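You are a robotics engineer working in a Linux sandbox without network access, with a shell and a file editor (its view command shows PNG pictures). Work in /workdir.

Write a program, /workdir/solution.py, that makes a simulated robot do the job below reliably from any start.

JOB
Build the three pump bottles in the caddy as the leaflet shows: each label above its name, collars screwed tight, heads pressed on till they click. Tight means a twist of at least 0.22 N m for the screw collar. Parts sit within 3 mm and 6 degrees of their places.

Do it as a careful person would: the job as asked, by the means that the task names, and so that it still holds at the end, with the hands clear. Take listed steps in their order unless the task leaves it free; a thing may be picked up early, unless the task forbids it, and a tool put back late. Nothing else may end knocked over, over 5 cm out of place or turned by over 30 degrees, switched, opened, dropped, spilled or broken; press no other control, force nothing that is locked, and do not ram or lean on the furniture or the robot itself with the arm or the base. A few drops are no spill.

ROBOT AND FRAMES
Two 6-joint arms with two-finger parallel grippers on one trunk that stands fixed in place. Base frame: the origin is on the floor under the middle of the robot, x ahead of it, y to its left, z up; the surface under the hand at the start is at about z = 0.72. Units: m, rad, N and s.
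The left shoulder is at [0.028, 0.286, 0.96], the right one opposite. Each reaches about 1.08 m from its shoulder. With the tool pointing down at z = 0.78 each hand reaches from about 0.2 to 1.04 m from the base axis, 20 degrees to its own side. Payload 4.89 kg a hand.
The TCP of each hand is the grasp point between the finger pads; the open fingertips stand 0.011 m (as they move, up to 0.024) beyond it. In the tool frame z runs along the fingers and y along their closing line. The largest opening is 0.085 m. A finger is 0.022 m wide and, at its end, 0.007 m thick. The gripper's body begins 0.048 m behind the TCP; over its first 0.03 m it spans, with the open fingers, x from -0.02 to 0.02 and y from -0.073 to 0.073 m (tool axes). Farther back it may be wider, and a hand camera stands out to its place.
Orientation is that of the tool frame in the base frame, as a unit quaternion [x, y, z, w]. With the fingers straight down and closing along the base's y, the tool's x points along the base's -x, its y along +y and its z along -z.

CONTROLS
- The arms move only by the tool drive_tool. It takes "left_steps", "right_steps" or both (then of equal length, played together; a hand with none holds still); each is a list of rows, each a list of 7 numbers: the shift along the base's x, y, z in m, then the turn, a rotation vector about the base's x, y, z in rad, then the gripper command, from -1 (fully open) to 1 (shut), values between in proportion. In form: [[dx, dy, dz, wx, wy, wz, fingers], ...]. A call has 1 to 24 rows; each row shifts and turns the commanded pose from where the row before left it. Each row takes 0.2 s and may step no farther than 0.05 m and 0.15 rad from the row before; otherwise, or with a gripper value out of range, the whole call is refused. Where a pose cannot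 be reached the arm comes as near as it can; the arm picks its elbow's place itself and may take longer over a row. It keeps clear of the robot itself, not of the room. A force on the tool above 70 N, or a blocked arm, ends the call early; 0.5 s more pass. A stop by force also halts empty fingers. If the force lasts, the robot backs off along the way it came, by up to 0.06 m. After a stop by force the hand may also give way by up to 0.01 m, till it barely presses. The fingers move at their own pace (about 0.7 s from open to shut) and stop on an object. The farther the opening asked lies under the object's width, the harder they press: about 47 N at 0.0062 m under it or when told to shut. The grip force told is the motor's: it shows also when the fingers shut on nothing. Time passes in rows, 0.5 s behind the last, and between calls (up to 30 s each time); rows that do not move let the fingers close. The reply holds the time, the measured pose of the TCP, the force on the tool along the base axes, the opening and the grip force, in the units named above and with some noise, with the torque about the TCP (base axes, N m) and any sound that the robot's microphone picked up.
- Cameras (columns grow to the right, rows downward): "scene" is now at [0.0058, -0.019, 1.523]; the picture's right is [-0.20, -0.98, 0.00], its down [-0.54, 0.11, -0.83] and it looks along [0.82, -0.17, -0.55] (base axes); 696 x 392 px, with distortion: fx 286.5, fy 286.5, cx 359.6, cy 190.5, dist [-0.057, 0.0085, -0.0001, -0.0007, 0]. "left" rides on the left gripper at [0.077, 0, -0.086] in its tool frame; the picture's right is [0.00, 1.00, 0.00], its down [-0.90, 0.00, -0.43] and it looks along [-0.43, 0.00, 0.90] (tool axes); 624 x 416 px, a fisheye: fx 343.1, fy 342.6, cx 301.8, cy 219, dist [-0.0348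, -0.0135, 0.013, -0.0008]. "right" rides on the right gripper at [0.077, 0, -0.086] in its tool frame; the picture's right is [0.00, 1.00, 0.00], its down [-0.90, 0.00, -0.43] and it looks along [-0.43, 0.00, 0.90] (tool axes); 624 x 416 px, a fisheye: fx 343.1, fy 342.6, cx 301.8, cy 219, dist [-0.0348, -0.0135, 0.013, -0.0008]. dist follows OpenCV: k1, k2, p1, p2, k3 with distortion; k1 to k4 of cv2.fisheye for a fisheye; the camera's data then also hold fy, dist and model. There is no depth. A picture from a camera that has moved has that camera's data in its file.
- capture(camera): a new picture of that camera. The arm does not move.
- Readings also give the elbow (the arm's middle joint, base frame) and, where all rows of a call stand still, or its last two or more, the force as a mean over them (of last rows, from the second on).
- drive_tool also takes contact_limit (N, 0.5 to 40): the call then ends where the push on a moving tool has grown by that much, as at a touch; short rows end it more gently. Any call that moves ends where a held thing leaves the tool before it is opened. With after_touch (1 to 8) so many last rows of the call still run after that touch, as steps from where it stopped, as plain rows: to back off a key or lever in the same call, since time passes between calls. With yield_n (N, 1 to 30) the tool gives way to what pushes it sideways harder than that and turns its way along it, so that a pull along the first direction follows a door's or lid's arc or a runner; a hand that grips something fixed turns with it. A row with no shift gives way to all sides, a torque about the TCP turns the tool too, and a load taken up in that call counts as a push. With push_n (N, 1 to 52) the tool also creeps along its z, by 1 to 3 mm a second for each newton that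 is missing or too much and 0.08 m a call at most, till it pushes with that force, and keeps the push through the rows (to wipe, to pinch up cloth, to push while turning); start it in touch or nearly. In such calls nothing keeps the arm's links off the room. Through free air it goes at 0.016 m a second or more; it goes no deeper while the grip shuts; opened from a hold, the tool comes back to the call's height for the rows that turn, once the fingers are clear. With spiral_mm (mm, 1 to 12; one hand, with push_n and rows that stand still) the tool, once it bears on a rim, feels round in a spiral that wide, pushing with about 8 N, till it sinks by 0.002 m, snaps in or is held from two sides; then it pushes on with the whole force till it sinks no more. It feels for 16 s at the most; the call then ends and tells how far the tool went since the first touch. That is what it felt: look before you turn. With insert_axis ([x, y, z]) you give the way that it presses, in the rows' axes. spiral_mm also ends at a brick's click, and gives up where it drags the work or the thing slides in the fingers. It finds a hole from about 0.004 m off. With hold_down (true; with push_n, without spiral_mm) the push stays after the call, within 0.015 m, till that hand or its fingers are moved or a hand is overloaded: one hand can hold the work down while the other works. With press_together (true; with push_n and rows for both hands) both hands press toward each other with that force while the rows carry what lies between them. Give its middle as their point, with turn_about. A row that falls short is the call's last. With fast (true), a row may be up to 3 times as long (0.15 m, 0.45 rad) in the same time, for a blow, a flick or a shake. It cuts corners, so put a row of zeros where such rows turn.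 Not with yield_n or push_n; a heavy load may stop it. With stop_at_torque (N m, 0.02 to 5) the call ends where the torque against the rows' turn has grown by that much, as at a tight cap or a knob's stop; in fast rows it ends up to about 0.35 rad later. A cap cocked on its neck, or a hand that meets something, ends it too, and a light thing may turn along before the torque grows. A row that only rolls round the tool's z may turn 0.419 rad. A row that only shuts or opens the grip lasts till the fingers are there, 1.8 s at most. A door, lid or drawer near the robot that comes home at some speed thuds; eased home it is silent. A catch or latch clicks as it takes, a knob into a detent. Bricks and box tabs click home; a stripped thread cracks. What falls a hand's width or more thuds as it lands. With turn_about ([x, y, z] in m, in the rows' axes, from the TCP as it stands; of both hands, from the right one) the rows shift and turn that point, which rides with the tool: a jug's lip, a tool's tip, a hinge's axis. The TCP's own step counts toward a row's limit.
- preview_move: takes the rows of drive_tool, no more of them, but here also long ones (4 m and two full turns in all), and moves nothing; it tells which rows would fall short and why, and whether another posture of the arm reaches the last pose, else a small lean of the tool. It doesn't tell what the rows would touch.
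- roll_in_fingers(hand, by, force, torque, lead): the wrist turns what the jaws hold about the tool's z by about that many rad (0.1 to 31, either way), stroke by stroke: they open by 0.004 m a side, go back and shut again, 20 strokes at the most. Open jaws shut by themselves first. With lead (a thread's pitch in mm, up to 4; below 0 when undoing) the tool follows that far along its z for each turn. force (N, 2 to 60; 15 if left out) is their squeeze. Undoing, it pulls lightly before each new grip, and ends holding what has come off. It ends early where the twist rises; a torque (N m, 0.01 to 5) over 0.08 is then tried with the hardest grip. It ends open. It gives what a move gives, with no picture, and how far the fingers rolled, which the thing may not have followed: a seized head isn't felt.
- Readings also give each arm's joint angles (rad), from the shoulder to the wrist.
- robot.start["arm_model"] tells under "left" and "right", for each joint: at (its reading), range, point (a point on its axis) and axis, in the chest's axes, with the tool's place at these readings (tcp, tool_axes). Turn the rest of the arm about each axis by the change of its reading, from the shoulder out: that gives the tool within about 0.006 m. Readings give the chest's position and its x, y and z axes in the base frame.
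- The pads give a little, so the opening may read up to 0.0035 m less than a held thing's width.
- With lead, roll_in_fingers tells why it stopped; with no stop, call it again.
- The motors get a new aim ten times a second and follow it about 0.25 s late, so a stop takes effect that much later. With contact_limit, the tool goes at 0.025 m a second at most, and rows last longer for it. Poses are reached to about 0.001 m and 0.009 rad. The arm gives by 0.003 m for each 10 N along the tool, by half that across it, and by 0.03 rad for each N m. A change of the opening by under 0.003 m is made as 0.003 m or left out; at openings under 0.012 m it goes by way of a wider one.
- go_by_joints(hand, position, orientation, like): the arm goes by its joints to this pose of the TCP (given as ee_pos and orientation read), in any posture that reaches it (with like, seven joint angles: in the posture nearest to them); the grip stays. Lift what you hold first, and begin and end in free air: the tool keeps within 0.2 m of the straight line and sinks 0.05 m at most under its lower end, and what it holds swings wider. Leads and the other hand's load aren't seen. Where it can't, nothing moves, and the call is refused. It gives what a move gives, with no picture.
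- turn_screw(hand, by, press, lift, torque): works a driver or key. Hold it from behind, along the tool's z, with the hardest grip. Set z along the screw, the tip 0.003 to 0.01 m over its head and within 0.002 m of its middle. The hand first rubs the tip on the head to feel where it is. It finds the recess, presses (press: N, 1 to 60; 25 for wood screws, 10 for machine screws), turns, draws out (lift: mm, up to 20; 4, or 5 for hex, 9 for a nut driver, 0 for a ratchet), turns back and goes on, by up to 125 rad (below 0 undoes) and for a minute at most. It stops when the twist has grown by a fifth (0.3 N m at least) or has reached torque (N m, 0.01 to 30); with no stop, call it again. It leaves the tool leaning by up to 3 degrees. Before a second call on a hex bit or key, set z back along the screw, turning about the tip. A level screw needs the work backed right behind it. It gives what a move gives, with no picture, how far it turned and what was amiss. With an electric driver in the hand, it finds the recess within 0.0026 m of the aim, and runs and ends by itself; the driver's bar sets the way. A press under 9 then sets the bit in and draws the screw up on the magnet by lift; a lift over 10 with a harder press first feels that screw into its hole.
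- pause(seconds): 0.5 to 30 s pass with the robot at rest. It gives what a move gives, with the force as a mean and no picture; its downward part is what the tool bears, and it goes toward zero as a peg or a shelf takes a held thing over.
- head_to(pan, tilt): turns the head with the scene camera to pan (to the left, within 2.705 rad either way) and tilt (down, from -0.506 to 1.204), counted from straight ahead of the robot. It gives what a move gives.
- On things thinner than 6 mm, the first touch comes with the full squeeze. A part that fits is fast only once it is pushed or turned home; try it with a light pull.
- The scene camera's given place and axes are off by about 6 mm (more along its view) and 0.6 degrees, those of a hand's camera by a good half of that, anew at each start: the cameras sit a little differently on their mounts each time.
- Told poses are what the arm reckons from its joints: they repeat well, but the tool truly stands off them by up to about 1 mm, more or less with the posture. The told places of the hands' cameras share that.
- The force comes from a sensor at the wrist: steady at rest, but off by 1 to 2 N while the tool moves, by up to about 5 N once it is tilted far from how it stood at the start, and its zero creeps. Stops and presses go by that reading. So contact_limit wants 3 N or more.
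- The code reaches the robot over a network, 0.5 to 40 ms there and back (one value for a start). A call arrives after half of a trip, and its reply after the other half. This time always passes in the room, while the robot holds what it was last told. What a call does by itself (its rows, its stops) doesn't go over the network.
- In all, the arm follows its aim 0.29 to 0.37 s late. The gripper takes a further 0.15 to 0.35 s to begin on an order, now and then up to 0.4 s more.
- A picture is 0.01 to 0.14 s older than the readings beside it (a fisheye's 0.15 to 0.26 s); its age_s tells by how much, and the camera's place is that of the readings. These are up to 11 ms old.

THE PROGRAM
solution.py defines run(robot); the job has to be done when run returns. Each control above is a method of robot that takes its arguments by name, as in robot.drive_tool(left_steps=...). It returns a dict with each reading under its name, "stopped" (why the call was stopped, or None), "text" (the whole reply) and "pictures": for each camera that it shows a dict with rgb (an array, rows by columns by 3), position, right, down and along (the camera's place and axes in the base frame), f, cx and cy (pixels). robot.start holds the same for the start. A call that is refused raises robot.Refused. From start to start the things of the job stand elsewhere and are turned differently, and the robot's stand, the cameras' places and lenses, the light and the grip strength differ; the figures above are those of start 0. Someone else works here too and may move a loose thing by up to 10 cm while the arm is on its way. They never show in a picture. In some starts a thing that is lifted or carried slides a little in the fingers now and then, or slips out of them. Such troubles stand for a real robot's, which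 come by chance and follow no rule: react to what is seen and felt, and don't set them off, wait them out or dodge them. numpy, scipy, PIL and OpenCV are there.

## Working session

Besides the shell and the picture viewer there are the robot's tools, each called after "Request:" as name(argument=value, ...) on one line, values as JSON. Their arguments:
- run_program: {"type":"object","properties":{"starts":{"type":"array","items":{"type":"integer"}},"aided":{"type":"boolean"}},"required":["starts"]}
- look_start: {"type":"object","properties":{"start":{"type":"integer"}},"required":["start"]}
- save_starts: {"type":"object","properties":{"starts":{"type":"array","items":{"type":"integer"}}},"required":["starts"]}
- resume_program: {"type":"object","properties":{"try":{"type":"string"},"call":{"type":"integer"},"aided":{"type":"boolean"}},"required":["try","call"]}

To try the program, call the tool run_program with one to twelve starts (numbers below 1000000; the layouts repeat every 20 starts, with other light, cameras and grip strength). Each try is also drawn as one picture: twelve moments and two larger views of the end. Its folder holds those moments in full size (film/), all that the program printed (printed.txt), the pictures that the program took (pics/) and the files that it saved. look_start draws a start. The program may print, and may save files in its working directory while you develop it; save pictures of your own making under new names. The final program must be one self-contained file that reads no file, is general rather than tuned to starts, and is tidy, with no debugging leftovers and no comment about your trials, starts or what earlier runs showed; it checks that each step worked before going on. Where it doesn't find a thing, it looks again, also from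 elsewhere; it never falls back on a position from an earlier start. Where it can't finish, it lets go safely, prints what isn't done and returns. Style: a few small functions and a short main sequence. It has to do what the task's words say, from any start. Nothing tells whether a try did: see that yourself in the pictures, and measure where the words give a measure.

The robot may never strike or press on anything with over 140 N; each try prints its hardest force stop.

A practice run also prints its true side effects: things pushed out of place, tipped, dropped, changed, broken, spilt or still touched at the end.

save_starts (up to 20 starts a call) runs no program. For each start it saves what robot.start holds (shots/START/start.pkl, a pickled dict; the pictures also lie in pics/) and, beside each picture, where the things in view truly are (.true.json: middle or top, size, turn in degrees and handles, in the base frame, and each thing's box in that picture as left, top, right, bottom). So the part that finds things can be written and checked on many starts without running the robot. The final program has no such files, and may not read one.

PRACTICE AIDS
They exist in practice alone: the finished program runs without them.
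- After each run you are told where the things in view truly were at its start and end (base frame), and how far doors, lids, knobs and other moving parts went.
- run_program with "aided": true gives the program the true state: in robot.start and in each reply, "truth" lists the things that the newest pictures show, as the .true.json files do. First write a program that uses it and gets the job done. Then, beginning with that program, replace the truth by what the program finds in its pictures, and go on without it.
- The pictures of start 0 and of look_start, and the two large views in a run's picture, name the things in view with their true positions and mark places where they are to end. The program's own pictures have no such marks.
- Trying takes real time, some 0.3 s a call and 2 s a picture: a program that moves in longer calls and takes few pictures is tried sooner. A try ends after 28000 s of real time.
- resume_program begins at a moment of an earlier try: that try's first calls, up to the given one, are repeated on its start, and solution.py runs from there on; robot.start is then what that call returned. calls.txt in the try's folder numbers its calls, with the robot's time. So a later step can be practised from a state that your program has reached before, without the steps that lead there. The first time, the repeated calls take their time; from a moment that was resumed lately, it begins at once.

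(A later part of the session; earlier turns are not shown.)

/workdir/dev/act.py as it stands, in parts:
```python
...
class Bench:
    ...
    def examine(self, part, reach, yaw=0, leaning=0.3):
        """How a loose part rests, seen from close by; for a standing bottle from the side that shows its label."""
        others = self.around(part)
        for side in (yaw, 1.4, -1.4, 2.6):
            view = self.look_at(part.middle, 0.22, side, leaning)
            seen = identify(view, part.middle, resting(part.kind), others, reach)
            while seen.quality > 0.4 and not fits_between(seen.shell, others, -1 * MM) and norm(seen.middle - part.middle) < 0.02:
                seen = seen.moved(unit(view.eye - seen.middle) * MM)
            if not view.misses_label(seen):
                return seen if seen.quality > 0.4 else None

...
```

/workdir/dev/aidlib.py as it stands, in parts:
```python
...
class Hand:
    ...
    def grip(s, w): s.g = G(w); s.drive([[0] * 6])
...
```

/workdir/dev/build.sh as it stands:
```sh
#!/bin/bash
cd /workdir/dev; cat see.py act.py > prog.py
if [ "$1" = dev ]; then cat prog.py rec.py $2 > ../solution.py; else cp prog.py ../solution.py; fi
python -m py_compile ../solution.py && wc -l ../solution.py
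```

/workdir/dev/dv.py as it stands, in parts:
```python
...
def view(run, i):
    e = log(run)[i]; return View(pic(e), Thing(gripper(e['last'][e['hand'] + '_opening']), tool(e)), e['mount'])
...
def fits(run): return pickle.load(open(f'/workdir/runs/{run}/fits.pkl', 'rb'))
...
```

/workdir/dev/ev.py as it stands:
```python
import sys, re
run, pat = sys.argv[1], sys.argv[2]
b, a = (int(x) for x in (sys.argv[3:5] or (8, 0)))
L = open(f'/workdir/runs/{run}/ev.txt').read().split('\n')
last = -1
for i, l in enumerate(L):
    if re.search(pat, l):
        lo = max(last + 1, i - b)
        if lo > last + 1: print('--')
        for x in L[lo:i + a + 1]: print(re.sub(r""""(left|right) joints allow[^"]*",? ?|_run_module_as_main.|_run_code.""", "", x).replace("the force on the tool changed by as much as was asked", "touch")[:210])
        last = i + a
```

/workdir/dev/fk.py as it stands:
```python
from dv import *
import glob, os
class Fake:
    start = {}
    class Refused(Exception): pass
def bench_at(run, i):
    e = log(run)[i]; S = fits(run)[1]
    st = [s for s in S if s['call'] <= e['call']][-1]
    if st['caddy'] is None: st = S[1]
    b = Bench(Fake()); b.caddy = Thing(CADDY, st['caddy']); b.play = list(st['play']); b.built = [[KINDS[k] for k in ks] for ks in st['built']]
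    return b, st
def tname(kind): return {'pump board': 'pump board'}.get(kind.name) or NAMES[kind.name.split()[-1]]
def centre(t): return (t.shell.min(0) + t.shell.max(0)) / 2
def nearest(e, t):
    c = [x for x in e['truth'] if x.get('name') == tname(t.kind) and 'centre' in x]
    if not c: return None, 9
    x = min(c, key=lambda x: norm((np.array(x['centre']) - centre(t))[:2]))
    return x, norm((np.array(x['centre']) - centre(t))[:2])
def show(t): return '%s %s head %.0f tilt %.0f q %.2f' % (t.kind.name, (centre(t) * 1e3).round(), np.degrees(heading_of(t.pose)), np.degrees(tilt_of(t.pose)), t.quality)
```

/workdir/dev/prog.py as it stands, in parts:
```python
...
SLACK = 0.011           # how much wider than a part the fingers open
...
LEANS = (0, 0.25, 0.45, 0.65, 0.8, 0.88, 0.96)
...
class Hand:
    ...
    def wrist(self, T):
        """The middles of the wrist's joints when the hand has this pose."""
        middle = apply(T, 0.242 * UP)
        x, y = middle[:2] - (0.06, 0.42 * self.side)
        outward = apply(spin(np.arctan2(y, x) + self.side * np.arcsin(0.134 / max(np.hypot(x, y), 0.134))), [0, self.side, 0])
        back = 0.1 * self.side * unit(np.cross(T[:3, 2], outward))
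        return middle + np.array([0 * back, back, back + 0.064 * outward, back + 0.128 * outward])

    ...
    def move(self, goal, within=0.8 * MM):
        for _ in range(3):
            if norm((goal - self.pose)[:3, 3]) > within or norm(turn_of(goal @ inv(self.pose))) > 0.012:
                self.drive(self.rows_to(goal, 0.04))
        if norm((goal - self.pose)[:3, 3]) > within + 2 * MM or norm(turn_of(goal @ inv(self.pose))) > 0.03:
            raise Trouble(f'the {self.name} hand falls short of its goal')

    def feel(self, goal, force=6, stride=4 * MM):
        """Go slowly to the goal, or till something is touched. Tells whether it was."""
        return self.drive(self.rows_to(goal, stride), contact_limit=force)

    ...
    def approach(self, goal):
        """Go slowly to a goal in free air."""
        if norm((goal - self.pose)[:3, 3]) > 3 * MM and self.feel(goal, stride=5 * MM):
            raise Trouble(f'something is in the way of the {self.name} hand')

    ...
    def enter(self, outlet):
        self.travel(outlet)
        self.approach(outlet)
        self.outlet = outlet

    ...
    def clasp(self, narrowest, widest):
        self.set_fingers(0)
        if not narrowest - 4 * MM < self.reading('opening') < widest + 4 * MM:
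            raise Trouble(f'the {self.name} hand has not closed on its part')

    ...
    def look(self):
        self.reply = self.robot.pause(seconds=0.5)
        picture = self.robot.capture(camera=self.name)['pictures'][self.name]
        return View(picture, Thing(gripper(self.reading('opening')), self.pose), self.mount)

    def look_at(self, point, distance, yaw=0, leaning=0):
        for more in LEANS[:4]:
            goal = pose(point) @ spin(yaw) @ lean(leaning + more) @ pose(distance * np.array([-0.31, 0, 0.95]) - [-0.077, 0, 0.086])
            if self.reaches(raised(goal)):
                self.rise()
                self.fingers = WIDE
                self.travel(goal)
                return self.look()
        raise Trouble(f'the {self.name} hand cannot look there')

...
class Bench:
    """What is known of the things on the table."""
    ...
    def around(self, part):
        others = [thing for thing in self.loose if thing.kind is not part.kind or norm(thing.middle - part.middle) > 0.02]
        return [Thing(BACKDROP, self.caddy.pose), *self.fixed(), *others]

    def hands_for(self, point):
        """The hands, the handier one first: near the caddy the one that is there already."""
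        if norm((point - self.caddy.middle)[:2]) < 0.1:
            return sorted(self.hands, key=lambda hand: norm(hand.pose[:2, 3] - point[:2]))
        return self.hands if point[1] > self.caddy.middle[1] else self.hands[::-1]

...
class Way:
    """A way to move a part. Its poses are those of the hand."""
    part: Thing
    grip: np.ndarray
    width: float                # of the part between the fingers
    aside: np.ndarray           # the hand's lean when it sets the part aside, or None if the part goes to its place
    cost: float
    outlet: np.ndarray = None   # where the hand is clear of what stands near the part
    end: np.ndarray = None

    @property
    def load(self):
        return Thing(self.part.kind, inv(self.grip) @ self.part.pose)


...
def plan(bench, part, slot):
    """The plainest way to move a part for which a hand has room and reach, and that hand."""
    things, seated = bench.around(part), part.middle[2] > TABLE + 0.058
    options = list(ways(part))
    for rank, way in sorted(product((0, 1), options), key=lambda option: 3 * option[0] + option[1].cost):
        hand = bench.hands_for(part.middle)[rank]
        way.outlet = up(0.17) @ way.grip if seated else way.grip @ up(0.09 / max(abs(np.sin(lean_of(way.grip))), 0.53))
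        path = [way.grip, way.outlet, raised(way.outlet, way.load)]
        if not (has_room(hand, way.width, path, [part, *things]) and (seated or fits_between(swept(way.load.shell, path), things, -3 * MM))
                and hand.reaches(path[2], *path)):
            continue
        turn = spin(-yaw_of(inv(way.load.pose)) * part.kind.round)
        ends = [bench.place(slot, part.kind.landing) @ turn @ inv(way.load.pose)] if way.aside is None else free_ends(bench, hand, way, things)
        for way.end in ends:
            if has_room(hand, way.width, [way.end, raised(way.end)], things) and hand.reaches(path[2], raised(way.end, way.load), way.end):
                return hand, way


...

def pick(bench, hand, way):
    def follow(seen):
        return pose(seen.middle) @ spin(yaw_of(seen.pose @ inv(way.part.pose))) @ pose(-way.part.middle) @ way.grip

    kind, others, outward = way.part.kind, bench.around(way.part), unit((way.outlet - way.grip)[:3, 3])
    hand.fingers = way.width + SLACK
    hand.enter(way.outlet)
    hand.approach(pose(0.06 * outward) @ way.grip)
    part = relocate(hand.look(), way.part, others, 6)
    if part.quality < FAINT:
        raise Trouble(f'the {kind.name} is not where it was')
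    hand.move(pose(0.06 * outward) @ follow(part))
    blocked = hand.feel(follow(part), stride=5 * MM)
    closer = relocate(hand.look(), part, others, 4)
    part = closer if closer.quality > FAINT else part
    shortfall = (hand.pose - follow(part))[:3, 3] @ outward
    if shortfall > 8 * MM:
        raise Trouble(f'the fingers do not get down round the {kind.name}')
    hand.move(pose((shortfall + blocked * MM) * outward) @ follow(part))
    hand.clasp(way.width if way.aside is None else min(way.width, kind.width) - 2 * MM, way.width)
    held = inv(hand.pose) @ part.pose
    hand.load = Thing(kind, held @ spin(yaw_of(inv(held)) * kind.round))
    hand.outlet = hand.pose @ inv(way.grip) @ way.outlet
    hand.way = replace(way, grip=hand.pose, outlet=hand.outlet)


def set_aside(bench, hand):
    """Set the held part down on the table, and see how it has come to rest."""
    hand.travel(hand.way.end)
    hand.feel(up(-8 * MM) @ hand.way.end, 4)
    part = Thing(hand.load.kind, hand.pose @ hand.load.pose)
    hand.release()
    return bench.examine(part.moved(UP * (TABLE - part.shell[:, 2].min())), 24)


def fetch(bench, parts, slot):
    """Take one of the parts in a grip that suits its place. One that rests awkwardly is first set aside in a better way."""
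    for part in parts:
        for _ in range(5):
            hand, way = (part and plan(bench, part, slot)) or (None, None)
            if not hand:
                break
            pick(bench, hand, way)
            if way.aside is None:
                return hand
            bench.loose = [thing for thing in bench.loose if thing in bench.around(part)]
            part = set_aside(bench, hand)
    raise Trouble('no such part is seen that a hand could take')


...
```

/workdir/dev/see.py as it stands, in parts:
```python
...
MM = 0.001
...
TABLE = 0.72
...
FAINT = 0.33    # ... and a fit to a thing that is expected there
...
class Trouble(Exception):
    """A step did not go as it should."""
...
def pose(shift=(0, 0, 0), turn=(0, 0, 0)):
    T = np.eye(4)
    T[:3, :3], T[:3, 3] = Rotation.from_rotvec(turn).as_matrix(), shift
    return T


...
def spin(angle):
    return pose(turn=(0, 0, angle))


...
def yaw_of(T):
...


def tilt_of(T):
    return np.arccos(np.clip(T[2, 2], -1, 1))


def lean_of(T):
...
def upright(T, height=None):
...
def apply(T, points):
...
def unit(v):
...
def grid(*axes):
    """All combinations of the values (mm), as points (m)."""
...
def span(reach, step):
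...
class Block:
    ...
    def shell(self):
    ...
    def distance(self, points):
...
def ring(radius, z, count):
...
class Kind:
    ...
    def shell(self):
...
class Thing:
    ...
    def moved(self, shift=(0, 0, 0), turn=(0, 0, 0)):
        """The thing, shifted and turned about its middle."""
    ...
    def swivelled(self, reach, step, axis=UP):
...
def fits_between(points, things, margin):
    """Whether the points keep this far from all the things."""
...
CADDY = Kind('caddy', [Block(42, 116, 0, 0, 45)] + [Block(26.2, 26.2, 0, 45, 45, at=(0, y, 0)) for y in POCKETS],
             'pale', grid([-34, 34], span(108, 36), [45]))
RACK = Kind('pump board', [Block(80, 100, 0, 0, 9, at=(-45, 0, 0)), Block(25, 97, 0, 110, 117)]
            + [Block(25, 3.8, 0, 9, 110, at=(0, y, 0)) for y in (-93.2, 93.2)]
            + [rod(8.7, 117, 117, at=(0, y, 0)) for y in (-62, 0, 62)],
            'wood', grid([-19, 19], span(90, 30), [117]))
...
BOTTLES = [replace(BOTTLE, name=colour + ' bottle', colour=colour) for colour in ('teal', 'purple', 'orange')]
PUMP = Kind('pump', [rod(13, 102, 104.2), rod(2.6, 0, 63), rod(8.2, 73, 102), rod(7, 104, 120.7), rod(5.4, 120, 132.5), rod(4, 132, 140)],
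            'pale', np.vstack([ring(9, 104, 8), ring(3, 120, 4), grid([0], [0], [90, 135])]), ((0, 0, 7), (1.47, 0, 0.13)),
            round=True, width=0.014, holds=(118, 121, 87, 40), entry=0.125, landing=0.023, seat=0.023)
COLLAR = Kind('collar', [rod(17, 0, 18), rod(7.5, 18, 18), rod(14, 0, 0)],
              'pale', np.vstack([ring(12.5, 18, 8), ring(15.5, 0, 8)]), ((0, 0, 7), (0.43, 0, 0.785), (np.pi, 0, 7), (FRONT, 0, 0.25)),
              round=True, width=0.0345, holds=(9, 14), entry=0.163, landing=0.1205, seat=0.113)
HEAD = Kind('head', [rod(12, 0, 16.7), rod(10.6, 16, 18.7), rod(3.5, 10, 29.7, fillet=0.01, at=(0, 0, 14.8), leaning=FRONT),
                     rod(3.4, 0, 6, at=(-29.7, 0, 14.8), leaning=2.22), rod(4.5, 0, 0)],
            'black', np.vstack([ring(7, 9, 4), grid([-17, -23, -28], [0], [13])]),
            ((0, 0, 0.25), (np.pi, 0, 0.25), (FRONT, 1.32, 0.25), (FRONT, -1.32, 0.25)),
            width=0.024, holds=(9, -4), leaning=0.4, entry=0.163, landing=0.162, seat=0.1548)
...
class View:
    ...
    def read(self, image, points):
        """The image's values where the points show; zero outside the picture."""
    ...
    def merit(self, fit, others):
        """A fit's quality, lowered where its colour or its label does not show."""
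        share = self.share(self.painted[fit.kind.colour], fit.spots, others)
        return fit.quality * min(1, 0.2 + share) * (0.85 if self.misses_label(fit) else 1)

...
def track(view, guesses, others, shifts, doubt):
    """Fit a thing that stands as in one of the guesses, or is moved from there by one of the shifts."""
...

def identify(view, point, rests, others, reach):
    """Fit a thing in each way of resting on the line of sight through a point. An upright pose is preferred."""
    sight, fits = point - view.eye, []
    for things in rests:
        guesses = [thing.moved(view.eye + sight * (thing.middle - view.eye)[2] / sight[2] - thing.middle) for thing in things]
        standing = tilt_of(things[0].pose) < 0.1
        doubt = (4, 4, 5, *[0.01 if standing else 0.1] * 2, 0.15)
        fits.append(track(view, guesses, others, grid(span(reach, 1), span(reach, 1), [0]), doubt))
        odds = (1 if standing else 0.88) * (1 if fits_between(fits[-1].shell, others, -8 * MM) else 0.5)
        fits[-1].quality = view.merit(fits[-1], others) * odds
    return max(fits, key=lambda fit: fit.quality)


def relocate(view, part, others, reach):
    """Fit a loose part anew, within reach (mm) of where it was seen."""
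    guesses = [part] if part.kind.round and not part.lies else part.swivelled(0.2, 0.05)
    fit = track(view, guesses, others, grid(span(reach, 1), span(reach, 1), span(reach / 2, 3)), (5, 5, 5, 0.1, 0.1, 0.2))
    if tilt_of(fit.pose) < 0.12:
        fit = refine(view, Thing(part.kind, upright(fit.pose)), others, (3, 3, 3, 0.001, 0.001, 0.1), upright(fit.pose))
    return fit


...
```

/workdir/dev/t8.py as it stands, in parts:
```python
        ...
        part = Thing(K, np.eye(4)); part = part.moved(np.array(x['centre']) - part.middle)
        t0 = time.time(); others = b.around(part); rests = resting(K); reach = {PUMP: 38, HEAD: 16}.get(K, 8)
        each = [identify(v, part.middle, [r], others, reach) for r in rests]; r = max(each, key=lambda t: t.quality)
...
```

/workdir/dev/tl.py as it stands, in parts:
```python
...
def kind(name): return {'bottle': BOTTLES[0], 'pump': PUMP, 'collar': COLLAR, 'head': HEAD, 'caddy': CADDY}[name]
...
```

View /workdir/pics/m.png

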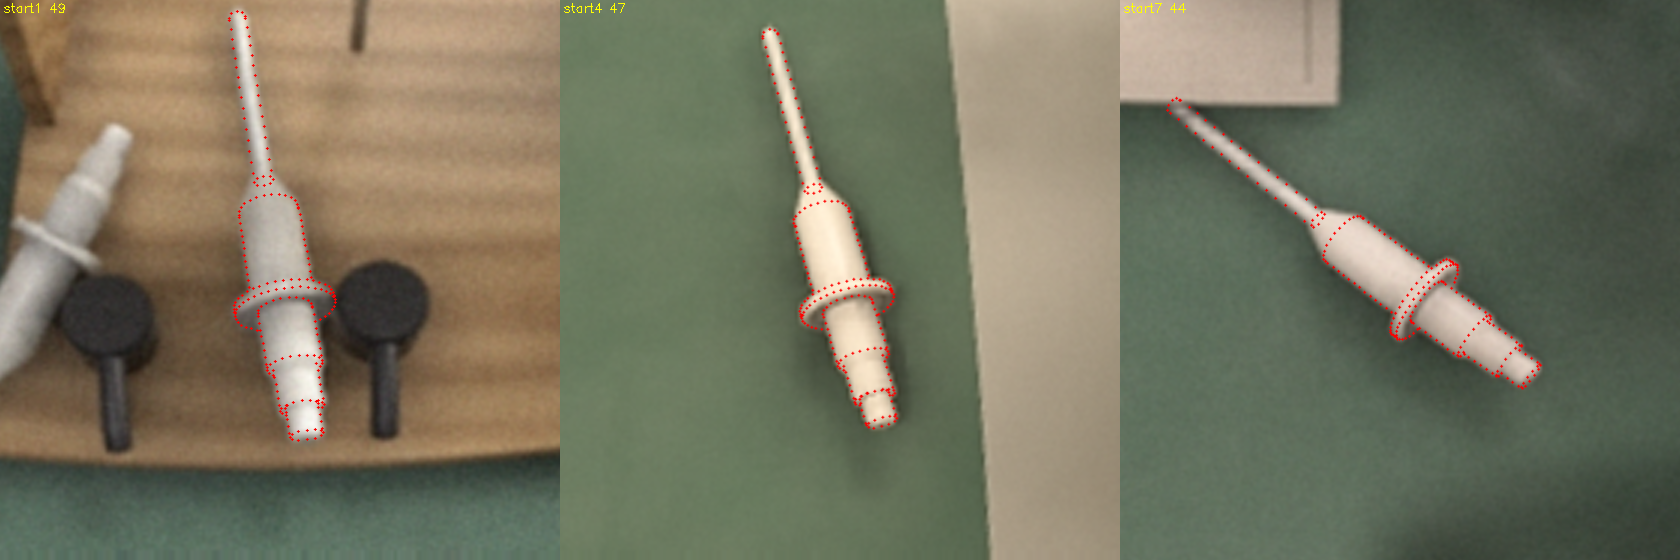

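```bash
cd /workdir/dev; export OMP_NUM_THREADS=1 OPENBLAS_NUM_THREADS=1; python - <<'E'
s=open('see.py').read()
def rep(a,b):
    global s
    assert s.count(a)==1,(s.count(a),a)
    s=s.replace(a,b)
rep("ring(15.5, 0, 8)","ring(15.3, 1.5, 8)")
rep("(1.47, 0, 0.13)","(1.47, 0, 0.09)")
rep("min(1, 0.2 + share)","min(1, 0.2 + 1.2 * share)")
rep('''def identify(view, point, rests, others, reach):''','''def unsunk(view, part, others):
    """The part, moved toward the eye till it no longer reaches into the table or a board."""
    x, y, z = part.shell[part.shell[:, 2].argmin()]
    floor = TABLE if fits_between(np.array([[x, y, TABLE + 4 * MM]]), others, 0) else TABLE + 9 * MM
    sight = view.eye - part.middle
    return part.moved(sight / sight[2] * max(0, floor - z))


def identify(view, point, rests, others, reach):''')
rep('''        standing = tilt_of(things[0].pose) < 0.1
        doubt = (4, 4, 5, *[0.01 if standing else 0.1] * 2, 0.15)
        fits.append(track(view, guesses, others, grid(span(reach, 1), span(reach, 1), [0]), doubt))
        odds = (1 if standing else 0.88) * (1 if fits_between(fits[-1].shell, others, -8 * MM) else 0.5)
        fits[-1].quality = view.merit(fits[-1], others) * odds
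''','''        sway, odds = {1: (0.01, 1), -1: (0.02, 0.95)}.get(round(things[0].pose[2, 2], 2), (0.1, 0.88))
        fit = track(view, guesses, others, grid(span(reach, 1), span(reach, 1), [0]), (4, 4, 5, sway, sway, 0.15))
        fit = unsunk(view, fit, others)
        fits.append(replace(fit, quality=view.merit(fit, others) * odds * (1 if fits_between(fit.shell, others, -8 * MM) else 0.5)))
''')
rep('''    guesses = [part] if part.kind.round and not part.lies else part.swivelled(0.2, 0.05)
''','''    guesses = part.swivelled(0 if part.kind.round and abs(part.pose[2, 2]) > 0.98 else 0.2, 0.05)
''')
rep('''0.001, 0.001, 0.1), upright(fit.pose))
    return fit
''','''0.001, 0.001, 0.1), upright(fit.pose))
    return unsunk(view, fit, others)
''')
open('see.py','w').write(s)
s=open('act.py').read()
rep('''            while seen.quality > 0.4 and not fits_between(seen.shell, others, -1 * MM) and norm(seen.middle - part.middle) < 0.02:
                seen = seen.moved(unit(view.eye - seen.middle) * MM)
''','')
open('act.py','w').write(s)
E
./build.sh; sed -i 's/PUMP: 38/PUMP: 8/; s/part = part.moved(np.array(x\[.centre.\]) - part.middle)/part = part.moved(np.array(x["centre"]) - part.middle + (K is PUMP) * 0.033 * np.array([np.cos(np.radians(x["yaw"] + 90)), np.sin(np.radians(x["yaw"] + 90)), 0]))/' t8.py
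(timeout 560 python t8.py 0 021_start1 021_start4 021_start7 > /tmp/a0.txt 2>&1 & timeout 560 python t8.py 1 021_start8 021_start10 > /tmp/a1.txt 2>&1; wait); cat /tmp/a0.txt /tmp/a1.txt | cut -c1-330 | grep -v bottle
```

```text
1112 ../solution.py
start1 47 dip tube pump [0.753, -0.199, 0.738] 89.0 84 -> pump [ 751. -202.  742.] head -172 tilt 84 q 0.43 [0.13 0.43] 1s
start1 49 dip tube pump [0.753, -0.199, 0.738] 89.0 84 -> pump [ 752. -201.  742.] head -172 tilt 86 q 0.45 [0.29 0.45] 1s
start1 50 pump head [0.48, -0.01, 0.729] 51.0 180 -> head [478. -10. 735.] head -39 tilt 180 q 0.60 [0.46 0.6  0.26 0.24] 2s
start4 47 dip tube pump [0.631, -0.636, 0.73] 95.0 84 -> pump [ 630. -638.  735.] head -167 tilt 82 q 0.49 [0.24 0.49] 1s
start4 48 screw collar [0.76, 0.125, 0.747] -141.0 90 -> collar [762. 124. 744.] head -51 tilt 91 q 0.47 [0.4  0.28 0.12 0.47] 0s
start4 49 pump head [0.81, -0.421, 0.738] -31.0 90 -> head [ 807. -421.  741.] head -121 tilt 91 q 0.63 [0.43 0.38 0.63 0.45] 2s
start4 50 pump head [0.81, -0.421, 0.738] -31.0 90 -> head [ 807. -421.  741.] head -121 tilt 90 q 0.65 [0.38 0.3  0.65 0.45] 2s
start7 44 dip tube pump [0.879, -0.163, 0.73] 140.0 84 -> pump [ 878. -163.  736.] head -133 tilt 84 q 0.51 [0.11 0.51] 1s
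start8 47 pump head [0.789, -0.449, 0.738] -114.0 180 -> head [ 785. -454.  738.] head 122 tilt 180 q 0.75 [0.56 0.75 0.37 0.39] 2s
start8 48 pump head [0.756, -0.195, 0.753] -95.0 90 -> head [ 776. -197.  738.] head -172 tilt 0 q 0.00 [0. 0. 0. 0.] 1s
start8 49 pump head [0.756, -0.195, 0.753] -95.0 90 -> head [ 774. -213.  738.] head 158 tilt 0 q 0.00 [0. 0. 0. 0.] 1s
start8 50 screw collar [0.81, 0.084, 0.738] -84.0 180 -> collar [813.  84. 737.] head -180 tilt 180 q 0.64 [0.49 0.45 0.64 0.37] 0s
start8 51 pump head [0.789, -0.449, 0.738] -114.0 180 -> head [ 785. -453.  738.] head 125 tilt 180 q 0.65 [0.49 0.65 0.4  0.34] 2s
start10 47 pump head [0.722, -0.248, 0.738] -94.0 180 -> head [ 723. -248.  738.] head 175 tilt 180 q 0.78 [0.58 0.78 0.49 0.49] 2s
start10 49 dip tube pump [0.651, -0.106, 0.773] 92.0 94 -> pump [639. -80. 743.] head -92 tilt 86 q 0.28 [0.24 0.28] 1s
start10 50 pump head [0.722, -0.248, 0.738] -94.0 180 -> head [ 723. -247.  738.] head 176 tilt 180 q 0.66 [0.45 0.66 0.38 0.38] 2s
start10 51 screw collar [0.626, 0.143, 0.747] -174.0 90 -> collar [630. 142. 742.] head -84 tilt 91 q 0.55 [0.4  0.38 0.27 0.55] 0s
start10 52 screw collar [0.626, 0.143, 0.747] -174.0 90 -> collar [627. 143. 741.] head 95 tilt 91 q 0.59 [0.34 0.26 0.25 0.59] 0s
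start10 53 pump head [0.704, -0.166, 0.744] 90.0 90 -> head [ 697. -155.  737.] head -54 tilt 180 q 0.42 [0.36 0.42 0.23 0.24] 2s
```

```bash
cd /workdir/dev; export OMP_NUM_THREADS=1 OPENBLAS_NUM_THREADS=1; python - <<'E'
s=open('see.py').read()
def rep(a,b):
    global s
    assert s.count(a)==1,(s.count(a),a)
    s=s.replace(a,b)
rep('''    x, y, z = part.shell[part.shell[:, 2].argmin()]
''','''    x, y, z = min(apply(part.pose, part.kind.blocks[0].shell()), key=lambda point: point[2])
''')
open('see.py','w').write(s)
s=open('act.py').read()
rep('''        for more in LEANS[:4]:
            goal = pose(point) @ spin(yaw) @''','''        for side, more in product((yaw, 0), LEANS[:4]):
            goal = pose(point) @ spin(side) @''')
rep('''    outlet: np.ndarray = None   # where the hand is clear of what stands near the part
    end: np.ndarray = None

    @property
    def load(self):
        return Thing(self.part.kind, inv(self.grip) @ self.part.pose)
''','''    hand: Hand = None
    outlet: np.ndarray = None   # where the hand is clear of what stands near the part
    end: np.ndarray = None

    @property
    def load(self):
        return Thing(self.part.kind, inv(self.grip) @ self.part.pose)

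    def over(self, part, distance):
        """The grip, moved along to where the part is seen now, and drawn back by this distance."""
        shift = part.middle + distance * unit((self.outlet - self.grip)[:3, 3])
        return pose(shift) @ spin(yaw_of(part.pose @ inv(self.part.pose))) @ pose(-self.part.middle) @ self.grip
''')
rep('''for which a hand has room and reach, and that hand."""''','''for which a hand has room and reach."""''')
rep('''        hand = bench.hands_for(part.middle)[rank]
''','''        hand = way.hand = bench.hands_for(part.middle)[rank]
''')
rep("                return hand, way\n","                return way\n")
a=s.index("def pick(bench"); b=s.index("def set_aside")
s=s[:a]+'''def hover(bench, way):
    """Bring the open hand near a part and look at it once more: it may also be resting on its other end."""
    way.hand.fingers = way.width + SLACK
    way.hand.enter(way.outlet)
    way.hand.approach(way.over(way.part, 0.06))
    view, others = way.hand.look(), bench.around(way.part)
    part, flipped = (relocate(view, way.part.moved(turn=angle * way.part.pose[:3, 0]), others, 6) for angle in (0, np.pi))
    if part.quality < FAINT:
        raise Trouble(f'the {part.kind.name} is not where it was')
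    return flipped if part.kind in (COLLAR, HEAD) and flipped.quality > part.quality + 0.03 else part


def pick(bench, way, part):
    hand, kind = way.hand, part.kind
    hand.move(way.over(part, 0.06))
    blocked = hand.feel(way.over(part, 0), stride=5 * MM)
    closer = relocate(hand.look(), part, bench.around(part), 4)
    part = closer if closer.quality > FAINT else part
    shortfall = (hand.pose - way.over(part, 0))[:3, 3] @ unit((way.outlet - way.grip)[:3, 3])
    if shortfall > 8 * MM:
        raise Trouble(f'the fingers do not get down round the {kind.name}')
    hand.move(way.over(part, shortfall + blocked * MM))
    hand.clasp(way.width if way.aside is None else min(way.width, kind.width) - 2 * MM, way.width)
    held = inv(hand.pose) @ part.pose
    hand.load = Thing(kind, held @ spin(yaw_of(inv(held)) * kind.round))
    hand.outlet = hand.pose @ inv(way.grip) @ way.outlet
    hand.way = replace(way, grip=hand.pose, outlet=hand.outlet)
    bench.loose = [thing for thing in bench.loose if thing in bench.around(part)]


'''+s[b:]
a=s.index("    for part in parts:\n        for _ in range(5)"); b=s.index("    raise Trouble('no such part is seen")
s=s[:a]+'''    for part in parts:
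        for _ in range(6):
            way = part and plan(bench, part, slot)
            if not way:
                break
            part = hover(bench, way)
            if tilt_of(inv(way.part.pose) @ part.pose) < 1:
                pick(bench, way, part)
                if way.aside is None:
                    return way.hand
                part = set_aside(bench, way.hand)
'''+s[b:]
open('act.py','w').write(s)
E
./build.sh
cat > t9.py <<'E'
from fk import *
import prog
def reach_model(self, *goals):
    for g in goals:
        w = self.wrist(pose((0.02, 0, 0)) @ g)[1]
        if np.hypot(np.sqrt(max(np.hypot(w[0] - 0.06, w[1] - 0.42 * self.side) ** 2 - 0.134 ** 2, 0)), w[2] - 0.96) > 0.817 or abs(yaw_of(g)) > 2.7: return False
    return True
Hand.reaches = reach_model
Hand.pose = property(lambda self: self.home)
def scene(cx, cy, built):
    b = Bench(Fake()); b.caddy = Thing(CADDY, pose((cx, cy, TABLE))); b.built = built
    rack = Thing(RACK, pose((cx + 0.066, cy - 0.246, TABLE)))
    b.loose = [rack] + [Thing(HEAD, rack.pose @ pose((-0.085, y, 0.009))) for y in (-0.062, 0, 0.062)][:3 - sum(HEAD in k for k in built)]
    b.loose += [Thing(PUMP, rack.pose @ pose((0, y, 0.015))) for y in (-0.062, 0, 0.062)][:3 - sum(PUMP in k for k in built)]
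    b.loose += [Thing(COLLAR, pose((cx - 0.035, cy + 0.246 + y, TABLE + 0.009))) for y in (-0.062, 0, 0.062)][:3 - sum(COLLAR in k for k in built)]
    b.loose += [Thing(k, pose((cx + 0.06, cy + 0.246 + y, TABLE + 0.009))) for k, y in zip(BOTTLES, (-0.072, 0, 0.072)) if not any(k in x for x in built)]
    return b
def tell(way):
    if not way: return None
    s = '%s yaw %.0f lean %.2f w %.1f z %.1f cost %.1f' % (way.hand.name, np.degrees(yaw_of(way.grip)), lean_of(way.grip), way.width * 1e3, way.grip[2, 3] * 1e3, way.cost)
    if way.aside is not None:
        r = Thing(way.part.kind, way.end @ way.load.pose); s += ' ASIDE lean %.2f yaw %.0f -> tilt %.0f drop %.0f' % (lean_of(way.end), np.degrees(yaw_of(way.end)), np.degrees(tilt_of(r.pose)), (r.shell[:, 2].min() - TABLE) * 1e3)
    return s
if __name__ == '__main__':
    for cx, cy in ((0.69, 0.02), (0.74, -0.13), (0.74, 0.07)):
        built = [[], [], []]
        for kinds in (BOTTLES, [PUMP] * 3, [COLLAR] * 3, [HEAD] * 3):
            for slot, kind in enumerate(kinds):
                b = scene(cx, cy, built); t0 = time.time()
                if slot != 1: print(cx, cy, slot, kind.name, tell(plan(b, [t for t in b.loose if t.kind is kind][-1], slot)), '%.1fs' % (time.time() - t0))
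                built[slot].append(kind)
E
python t9.py
```

```text
1123 ../solution.py
0.69 0.02 0 teal bottle left yaw 0 lean 0.00 w 50.0 z 815.0 cost 0.0 0.1s
0.69 0.02 2 orange bottle left yaw 0 lean 0.00 w 50.0 z 815.0 cost 0.0 0.1s
0.69 0.02 0 pump right yaw 0 lean 0.00 w 13.8 z 865.0 cost 0.0 0.1s
0.69 0.02 2 pump right yaw 0 lean 0.00 w 13.8 z 865.0 cost 0.0 0.1s
0.69 0.02 0 collar left yaw 0 lean 0.00 w 33.9 z 754.5 cost 0.0 0.1s
0.69 0.02 2 collar left yaw 0 lean 0.00 w 33.9 z 754.5 cost 0.0 0.1s
0.69 0.02 0 head right yaw 0 lean 0.45 w 23.9 z 757.0 cost 0.0 0.1s
0.69 0.02 2 head right yaw 0 lean 0.45 w 23.9 z 757.0 cost 0.0 0.1s
0.74 -0.13 0 teal bottle left yaw 0 lean 0.00 w 50.0 z 815.0 cost 0.0 0.1s
0.74 -0.13 2 orange bottle left yaw 0 lean 0.45 w 50.0 z 817.5 cost 0.5 0.3s
0.74 -0.13 0 pump right yaw 0 lean 0.00 w 13.8 z 865.0 cost 0.0 0.1s
0.74 -0.13 2 pump right yaw 0 lean 0.00 w 13.8 z 865.0 cost 0.0 0.1s
0.74 -0.13 0 collar left yaw 0 lean 0.00 w 33.9 z 754.5 cost 0.0 0.1s
0.74 -0.13 2 collar left yaw 0 lean 0.25 w 33.9 z 756.5 cost 0.2 0.5s
0.74 -0.13 0 head right yaw 0 lean 0.45 w 23.9 z 757.0 cost 0.0 0.1s
0.74 -0.13 2 head right yaw 0 lean 0.45 w 23.9 z 757.0 cost 0.0 0.1s
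0.74 0.07 0 teal bottle left yaw 0 lean 0.00 w 50.0 z 815.0 cost 0.0 0.1s
0.74 0.07 2 orange bottle left yaw 0 lean 0.00 w 50.0 z 815.0 cost 0.0 0.1s
0.74 0.07 0 pump right yaw 0 lean 0.25 w 13.8 z 867.0 cost 0.2 0.5s
0.74 0.07 2 pump right yaw 0 lean 0.00 w 13.8 z 865.0 cost 0.0 0.1s
0.74 0.07 0 collar left yaw 0 lean 0.00 w 33.9 z 754.5 cost 0.0 0.1s
0.74 0.07 2 collar left yaw 0 lean 0.00 w 33.9 z 754.5 cost 0.0 0.1s
0.74 0.07 0 head right yaw 0 lean 0.45 w 23.9 z 757.0 cost 0.0 0.1s
0.74 0.07 2 head right yaw 0 lean 0.45 w 23.9 z 757.0 cost 0.0 0.1s
```

```bash
cd /workdir; python dev/ev.py 020_start13 TROUBLE 14 0 | head -50 | cut -c1-170; python dev/ev.py 020_start39 TROUBLE 6 0 | head -30| cut -c1-170
```

```text
--
      fit 81 identify find head [ 721.2 -326.5  726.6] yaw 0.1 tilt 0.0 q 0.64  0.7s
527 987.8 bring/plan/reaches r 5 None None None 0 ['every row is in reach']
528 990.6 travel/move/drive r 3 [0.7207, -0.3268, 0.9344] 0.0351 [-0.3, 0.8, -0.5] 0.01 
529 996.1 descend/feel/drive r 24 [0.7209, -0.3265, 0.8162] 0.0351 [-0.7, 1.2, -0.4] 0.03 
530 997.0 descend/feel/drive r 1 [0.7209, -0.3264, 0.8115] 0.0351 [-0.9, 0.4, -0.4] 0.02 
532 PIC 82 bring/pick
      fit 82 relocate pick head [ 720.5 -326.1  728.6] yaw -0.5 tilt 0.0 q 0.66  0.6s
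533 999.5 pick/move/drive r 1 [0.7211, -0.3266, 0.8143] 0.0351 [-0.1, 0.4, -1.5] 0.01 
534 1000.5 pick/move/drive r 1 [0.72, -0.3261, 0.8144] 0.0351 [0.0, 0.8, -0.8] 0.02 
535 1003.6 pick/feel/drive r 12 [0.7203, -0.3257, 0.7548] 0.0351 [-0.9, 1.2, -0.5] 0.01 
537 PIC 83 bring/pick
      fit 83 relocate pick head [ 720.6 -326.1  729.8] yaw -0.3 tilt 0.0 q 0.68  0.5s
538 1006.6 clasp/set_fingers/drive r 1 [0.7203, -0.3256, 0.7549] 0.024 [-1.1, 1.1, -0.8] 0.02 
539 1009.2 travel/rise/drive r 8 [0.7198, -0.3257, 0.9355] 0.0 [-0.3, 0.5, -1.1] -0.01 ['heard: thud', 'stopped in row 8 (right hand): the held thing left the tool; the c
TROUBLE ('stopped in row 8 (right hand): the held thing left the tool; the commanded pose is now the measured one',) bring/put/travel/rise/drive
--
632 PIC 99 point_spout/inspect/look_at
      fit 99 track locate caddy [739.4 -80.8 719.8] yaw -0.2 tilt 0.0 q 0.65  1.0s
      fit 99 track locate teal bottle [740.1  -7.1 732. ] yaw 0.5 tilt 0.0 q 0.76  0.2s
      fit 99 track inspect head [740.5  -7.4 875.6] yaw 17.9 tilt 0.0 q 0.57  0.9s
633 1152.0 point_spout/stand_over/reaches r 1 None None None 0 ['every row is in reach']
634 1156.0 travel/move/drive r 6 [0.74, -0.0071, 0.933] 0.0351 [-0.8, 0.9, -0.6] 0.01 
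636 PIC 100 point_spout/stand_over
      fit 100 track locate caddy [739.7 -80.4 719.9] yaw -0.3 tilt 0.0 q 0.64  0.9s
      fit 100 track locate teal bottle [740.3  -6.8 732. ] yaw 0.6 tilt 0.0 q 0.67  0.2s
637 1160.3 descend/feel/drive r 7 [0.7409, -0.0071, 0.9014] 0.0351 [0.0, 0.2, -0.6] 0.02 
638 1161.8 clasp/set_fingers/drive r 1 [0.7408, -0.0071, 0.9015] 0.0237 [-0.4, 0.2, 0.0] 0.0 
639 1165.1 point_spout/drive r 13 [0.7409, -0.0068, 0.9015] 0.0237 [-1.3, 1.1, 1.8] 0.09 
640 1166.0 point_spout/move/drive r 1 [0.7401, -0.0071, 0.9012] 0.0237 [-0.8, 0.5, 3.3] -0.06 
641 1168.1 release/set_fingers/drive r 1 [0.7401, -0.0072, 0.9012] 0.0345 [-0.1, 0.7, -0.8] 0.01 
TROUBLE ('the spout does not point to the front',) point_spout
642 1169.3 let_go/rise/drive r 2 [0.7401, -0.007, 0.9319] 0.0345 [-1.0, 0.0, -1.0] -0.01 
643 1169.3 inspect/look_at/reaches r 1 None None None 0 ['every row is in reach']
644 1170.2 look_at/rise/drive r 1 [0.7401, -0.0068, 0.9341] 0.0345 [-1.1, 0.6, -0.9] 0.0 
645 1172.2 travel/move/drive r 3 [0.7136, -0.0076, 0.9845] 0.0849 [0.4, 0.8, -0.5] -0.04 
647 PIC 101 point_spout/inspect/look_at
      fit 101 track locate caddy [739.4 -80.5 719.9] yaw -0.2 tilt 0.0 q 0.70  0.8s
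      fit 101 track locate teal bottle [739.7  -7.  732. ] yaw 0.5 tilt 0.0 q 0.77  0.2s
      fit 101 track inspect head [740.2  -7.3 875.5] yaw 19.2 tilt 0.3 q 0.57  0.8s
648 1173.2 point_spout/stand_over/reaches r 1 None None None 0 ['every row is in reach']
649 1177.1 travel/move/drive r 6 [0.7397, -0.0065, 0.9344] 0.0357 [-1.0, 0.5, -0.5] 0.0 
651 PIC 102 point_spout/stand_over
      fit 102 track locate caddy [739.5 -80.6 719.9] yaw -0.2 tilt 0.0 q 0.65  0.8s
      fit 102 track locate teal bottle [739.7  -7.3 732. ] yaw 0.5 tilt 0.0 q 0.69  0.1s
652 1181.0 descend/feel/drive r 7 [0.7405, -0.0073, 0.9142] 0.0357 [-0.2, 0.4, 0.0] 0.01 ['stopped in row 7 (right hand): touch; the commanded pose now l']
TROUBLE ('something is in the way of the right hand',) point_spout/descend
--
694 PIC 108 point_spout/inspect/look_at
      fit 108 track locate caddy [740.4 -79.9 720.2] yaw -0.2 tilt 0.0 q 0.59  0.9s
--
374 679.6 tighten/twist/drive l 1 [0.7402, 0.0944, 0.8593] 0.0347 [-0.8, -0.2, -0.4] 0.36 
375 680.5 tighten/twist/drive l 1 [0.7402, 0.0944, 0.8593] 0.0347 [-0.7, 0.1, -0.4] 0.27 
376 681.4 tighten/twist/drive l 1 [0.7402, 0.0944, 0.8593] 0.0347 [-0.8, -0.1, -0.7] 0.23 
377 682.3 tighten/twist/drive l 1 [0.7402, 0.0944, 0.8593] 0.0347 [-0.8, -0.3, -0.4] 0.34 
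378 683.2 tighten/twist/drive l 1 [0.7402, 0.0944, 0.8593] 0.0347 [-0.9, -0.2, -0.2] 0.28 
379 684.1 tighten/twist/drive l 1 [0.7402, 0.0944, 0.8593] 0.0347 [-0.7, -0.3, -0.5] 0.35 
TROUBLE ('the collar is still loose',) tighten/twist
--
      fit 93 search survey head [ 720.9 -289.9  726.1] yaw -0.8 tilt 0.0 q 0.62  2.4s
      fit 93 search survey head [ 720.8 -164.2  726.8] yaw 1.0 tilt 0.0 q 0.59  2.4s
644 1175.2 find/look_at/reaches r 1 None None None 0 ['every row is in reach']
645 1189.7 travel/move/drive r 4 [0.6921, -0.2902, 0.9363] 0.0851 [0.6, -0.4, 0.1] 0.03 
647 PIC 94 bring/find/look_at
      fit 94 identify find head [ 722.4 -288.6  725. ] yaw -0.2 tilt 0.0 q 0.57  0.6s
TROUBLE ('there is no way to grip the head',) bring/plan
--
      fit 96 search survey head [ 720.6 -163.9  726.7] yaw 1.2 tilt 0.0 q 0.63  2.3s
      fit 96 search survey head [ 720.7 -290.   725.5] yaw -1.3 tilt 0.0 q 0.62  2.3s
656 1202.9 find/look_at/reaches r 1 None None None 0 ['every row is in reach']
657 1216.6 travel/move/drive r 4 [0.6926, -0.1646, 0.9373] 0.0851 [0.7, -0.9, 0.6] 0.05 
659 PIC 97 bring/find/look_at
      fit 97 identify find head [ 721.6 -164.6  725.3] yaw -0.0 tilt 0.0 q 0.57  0.6s
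TROUBLE ('there is no way to grip the head',) bring/plan
```

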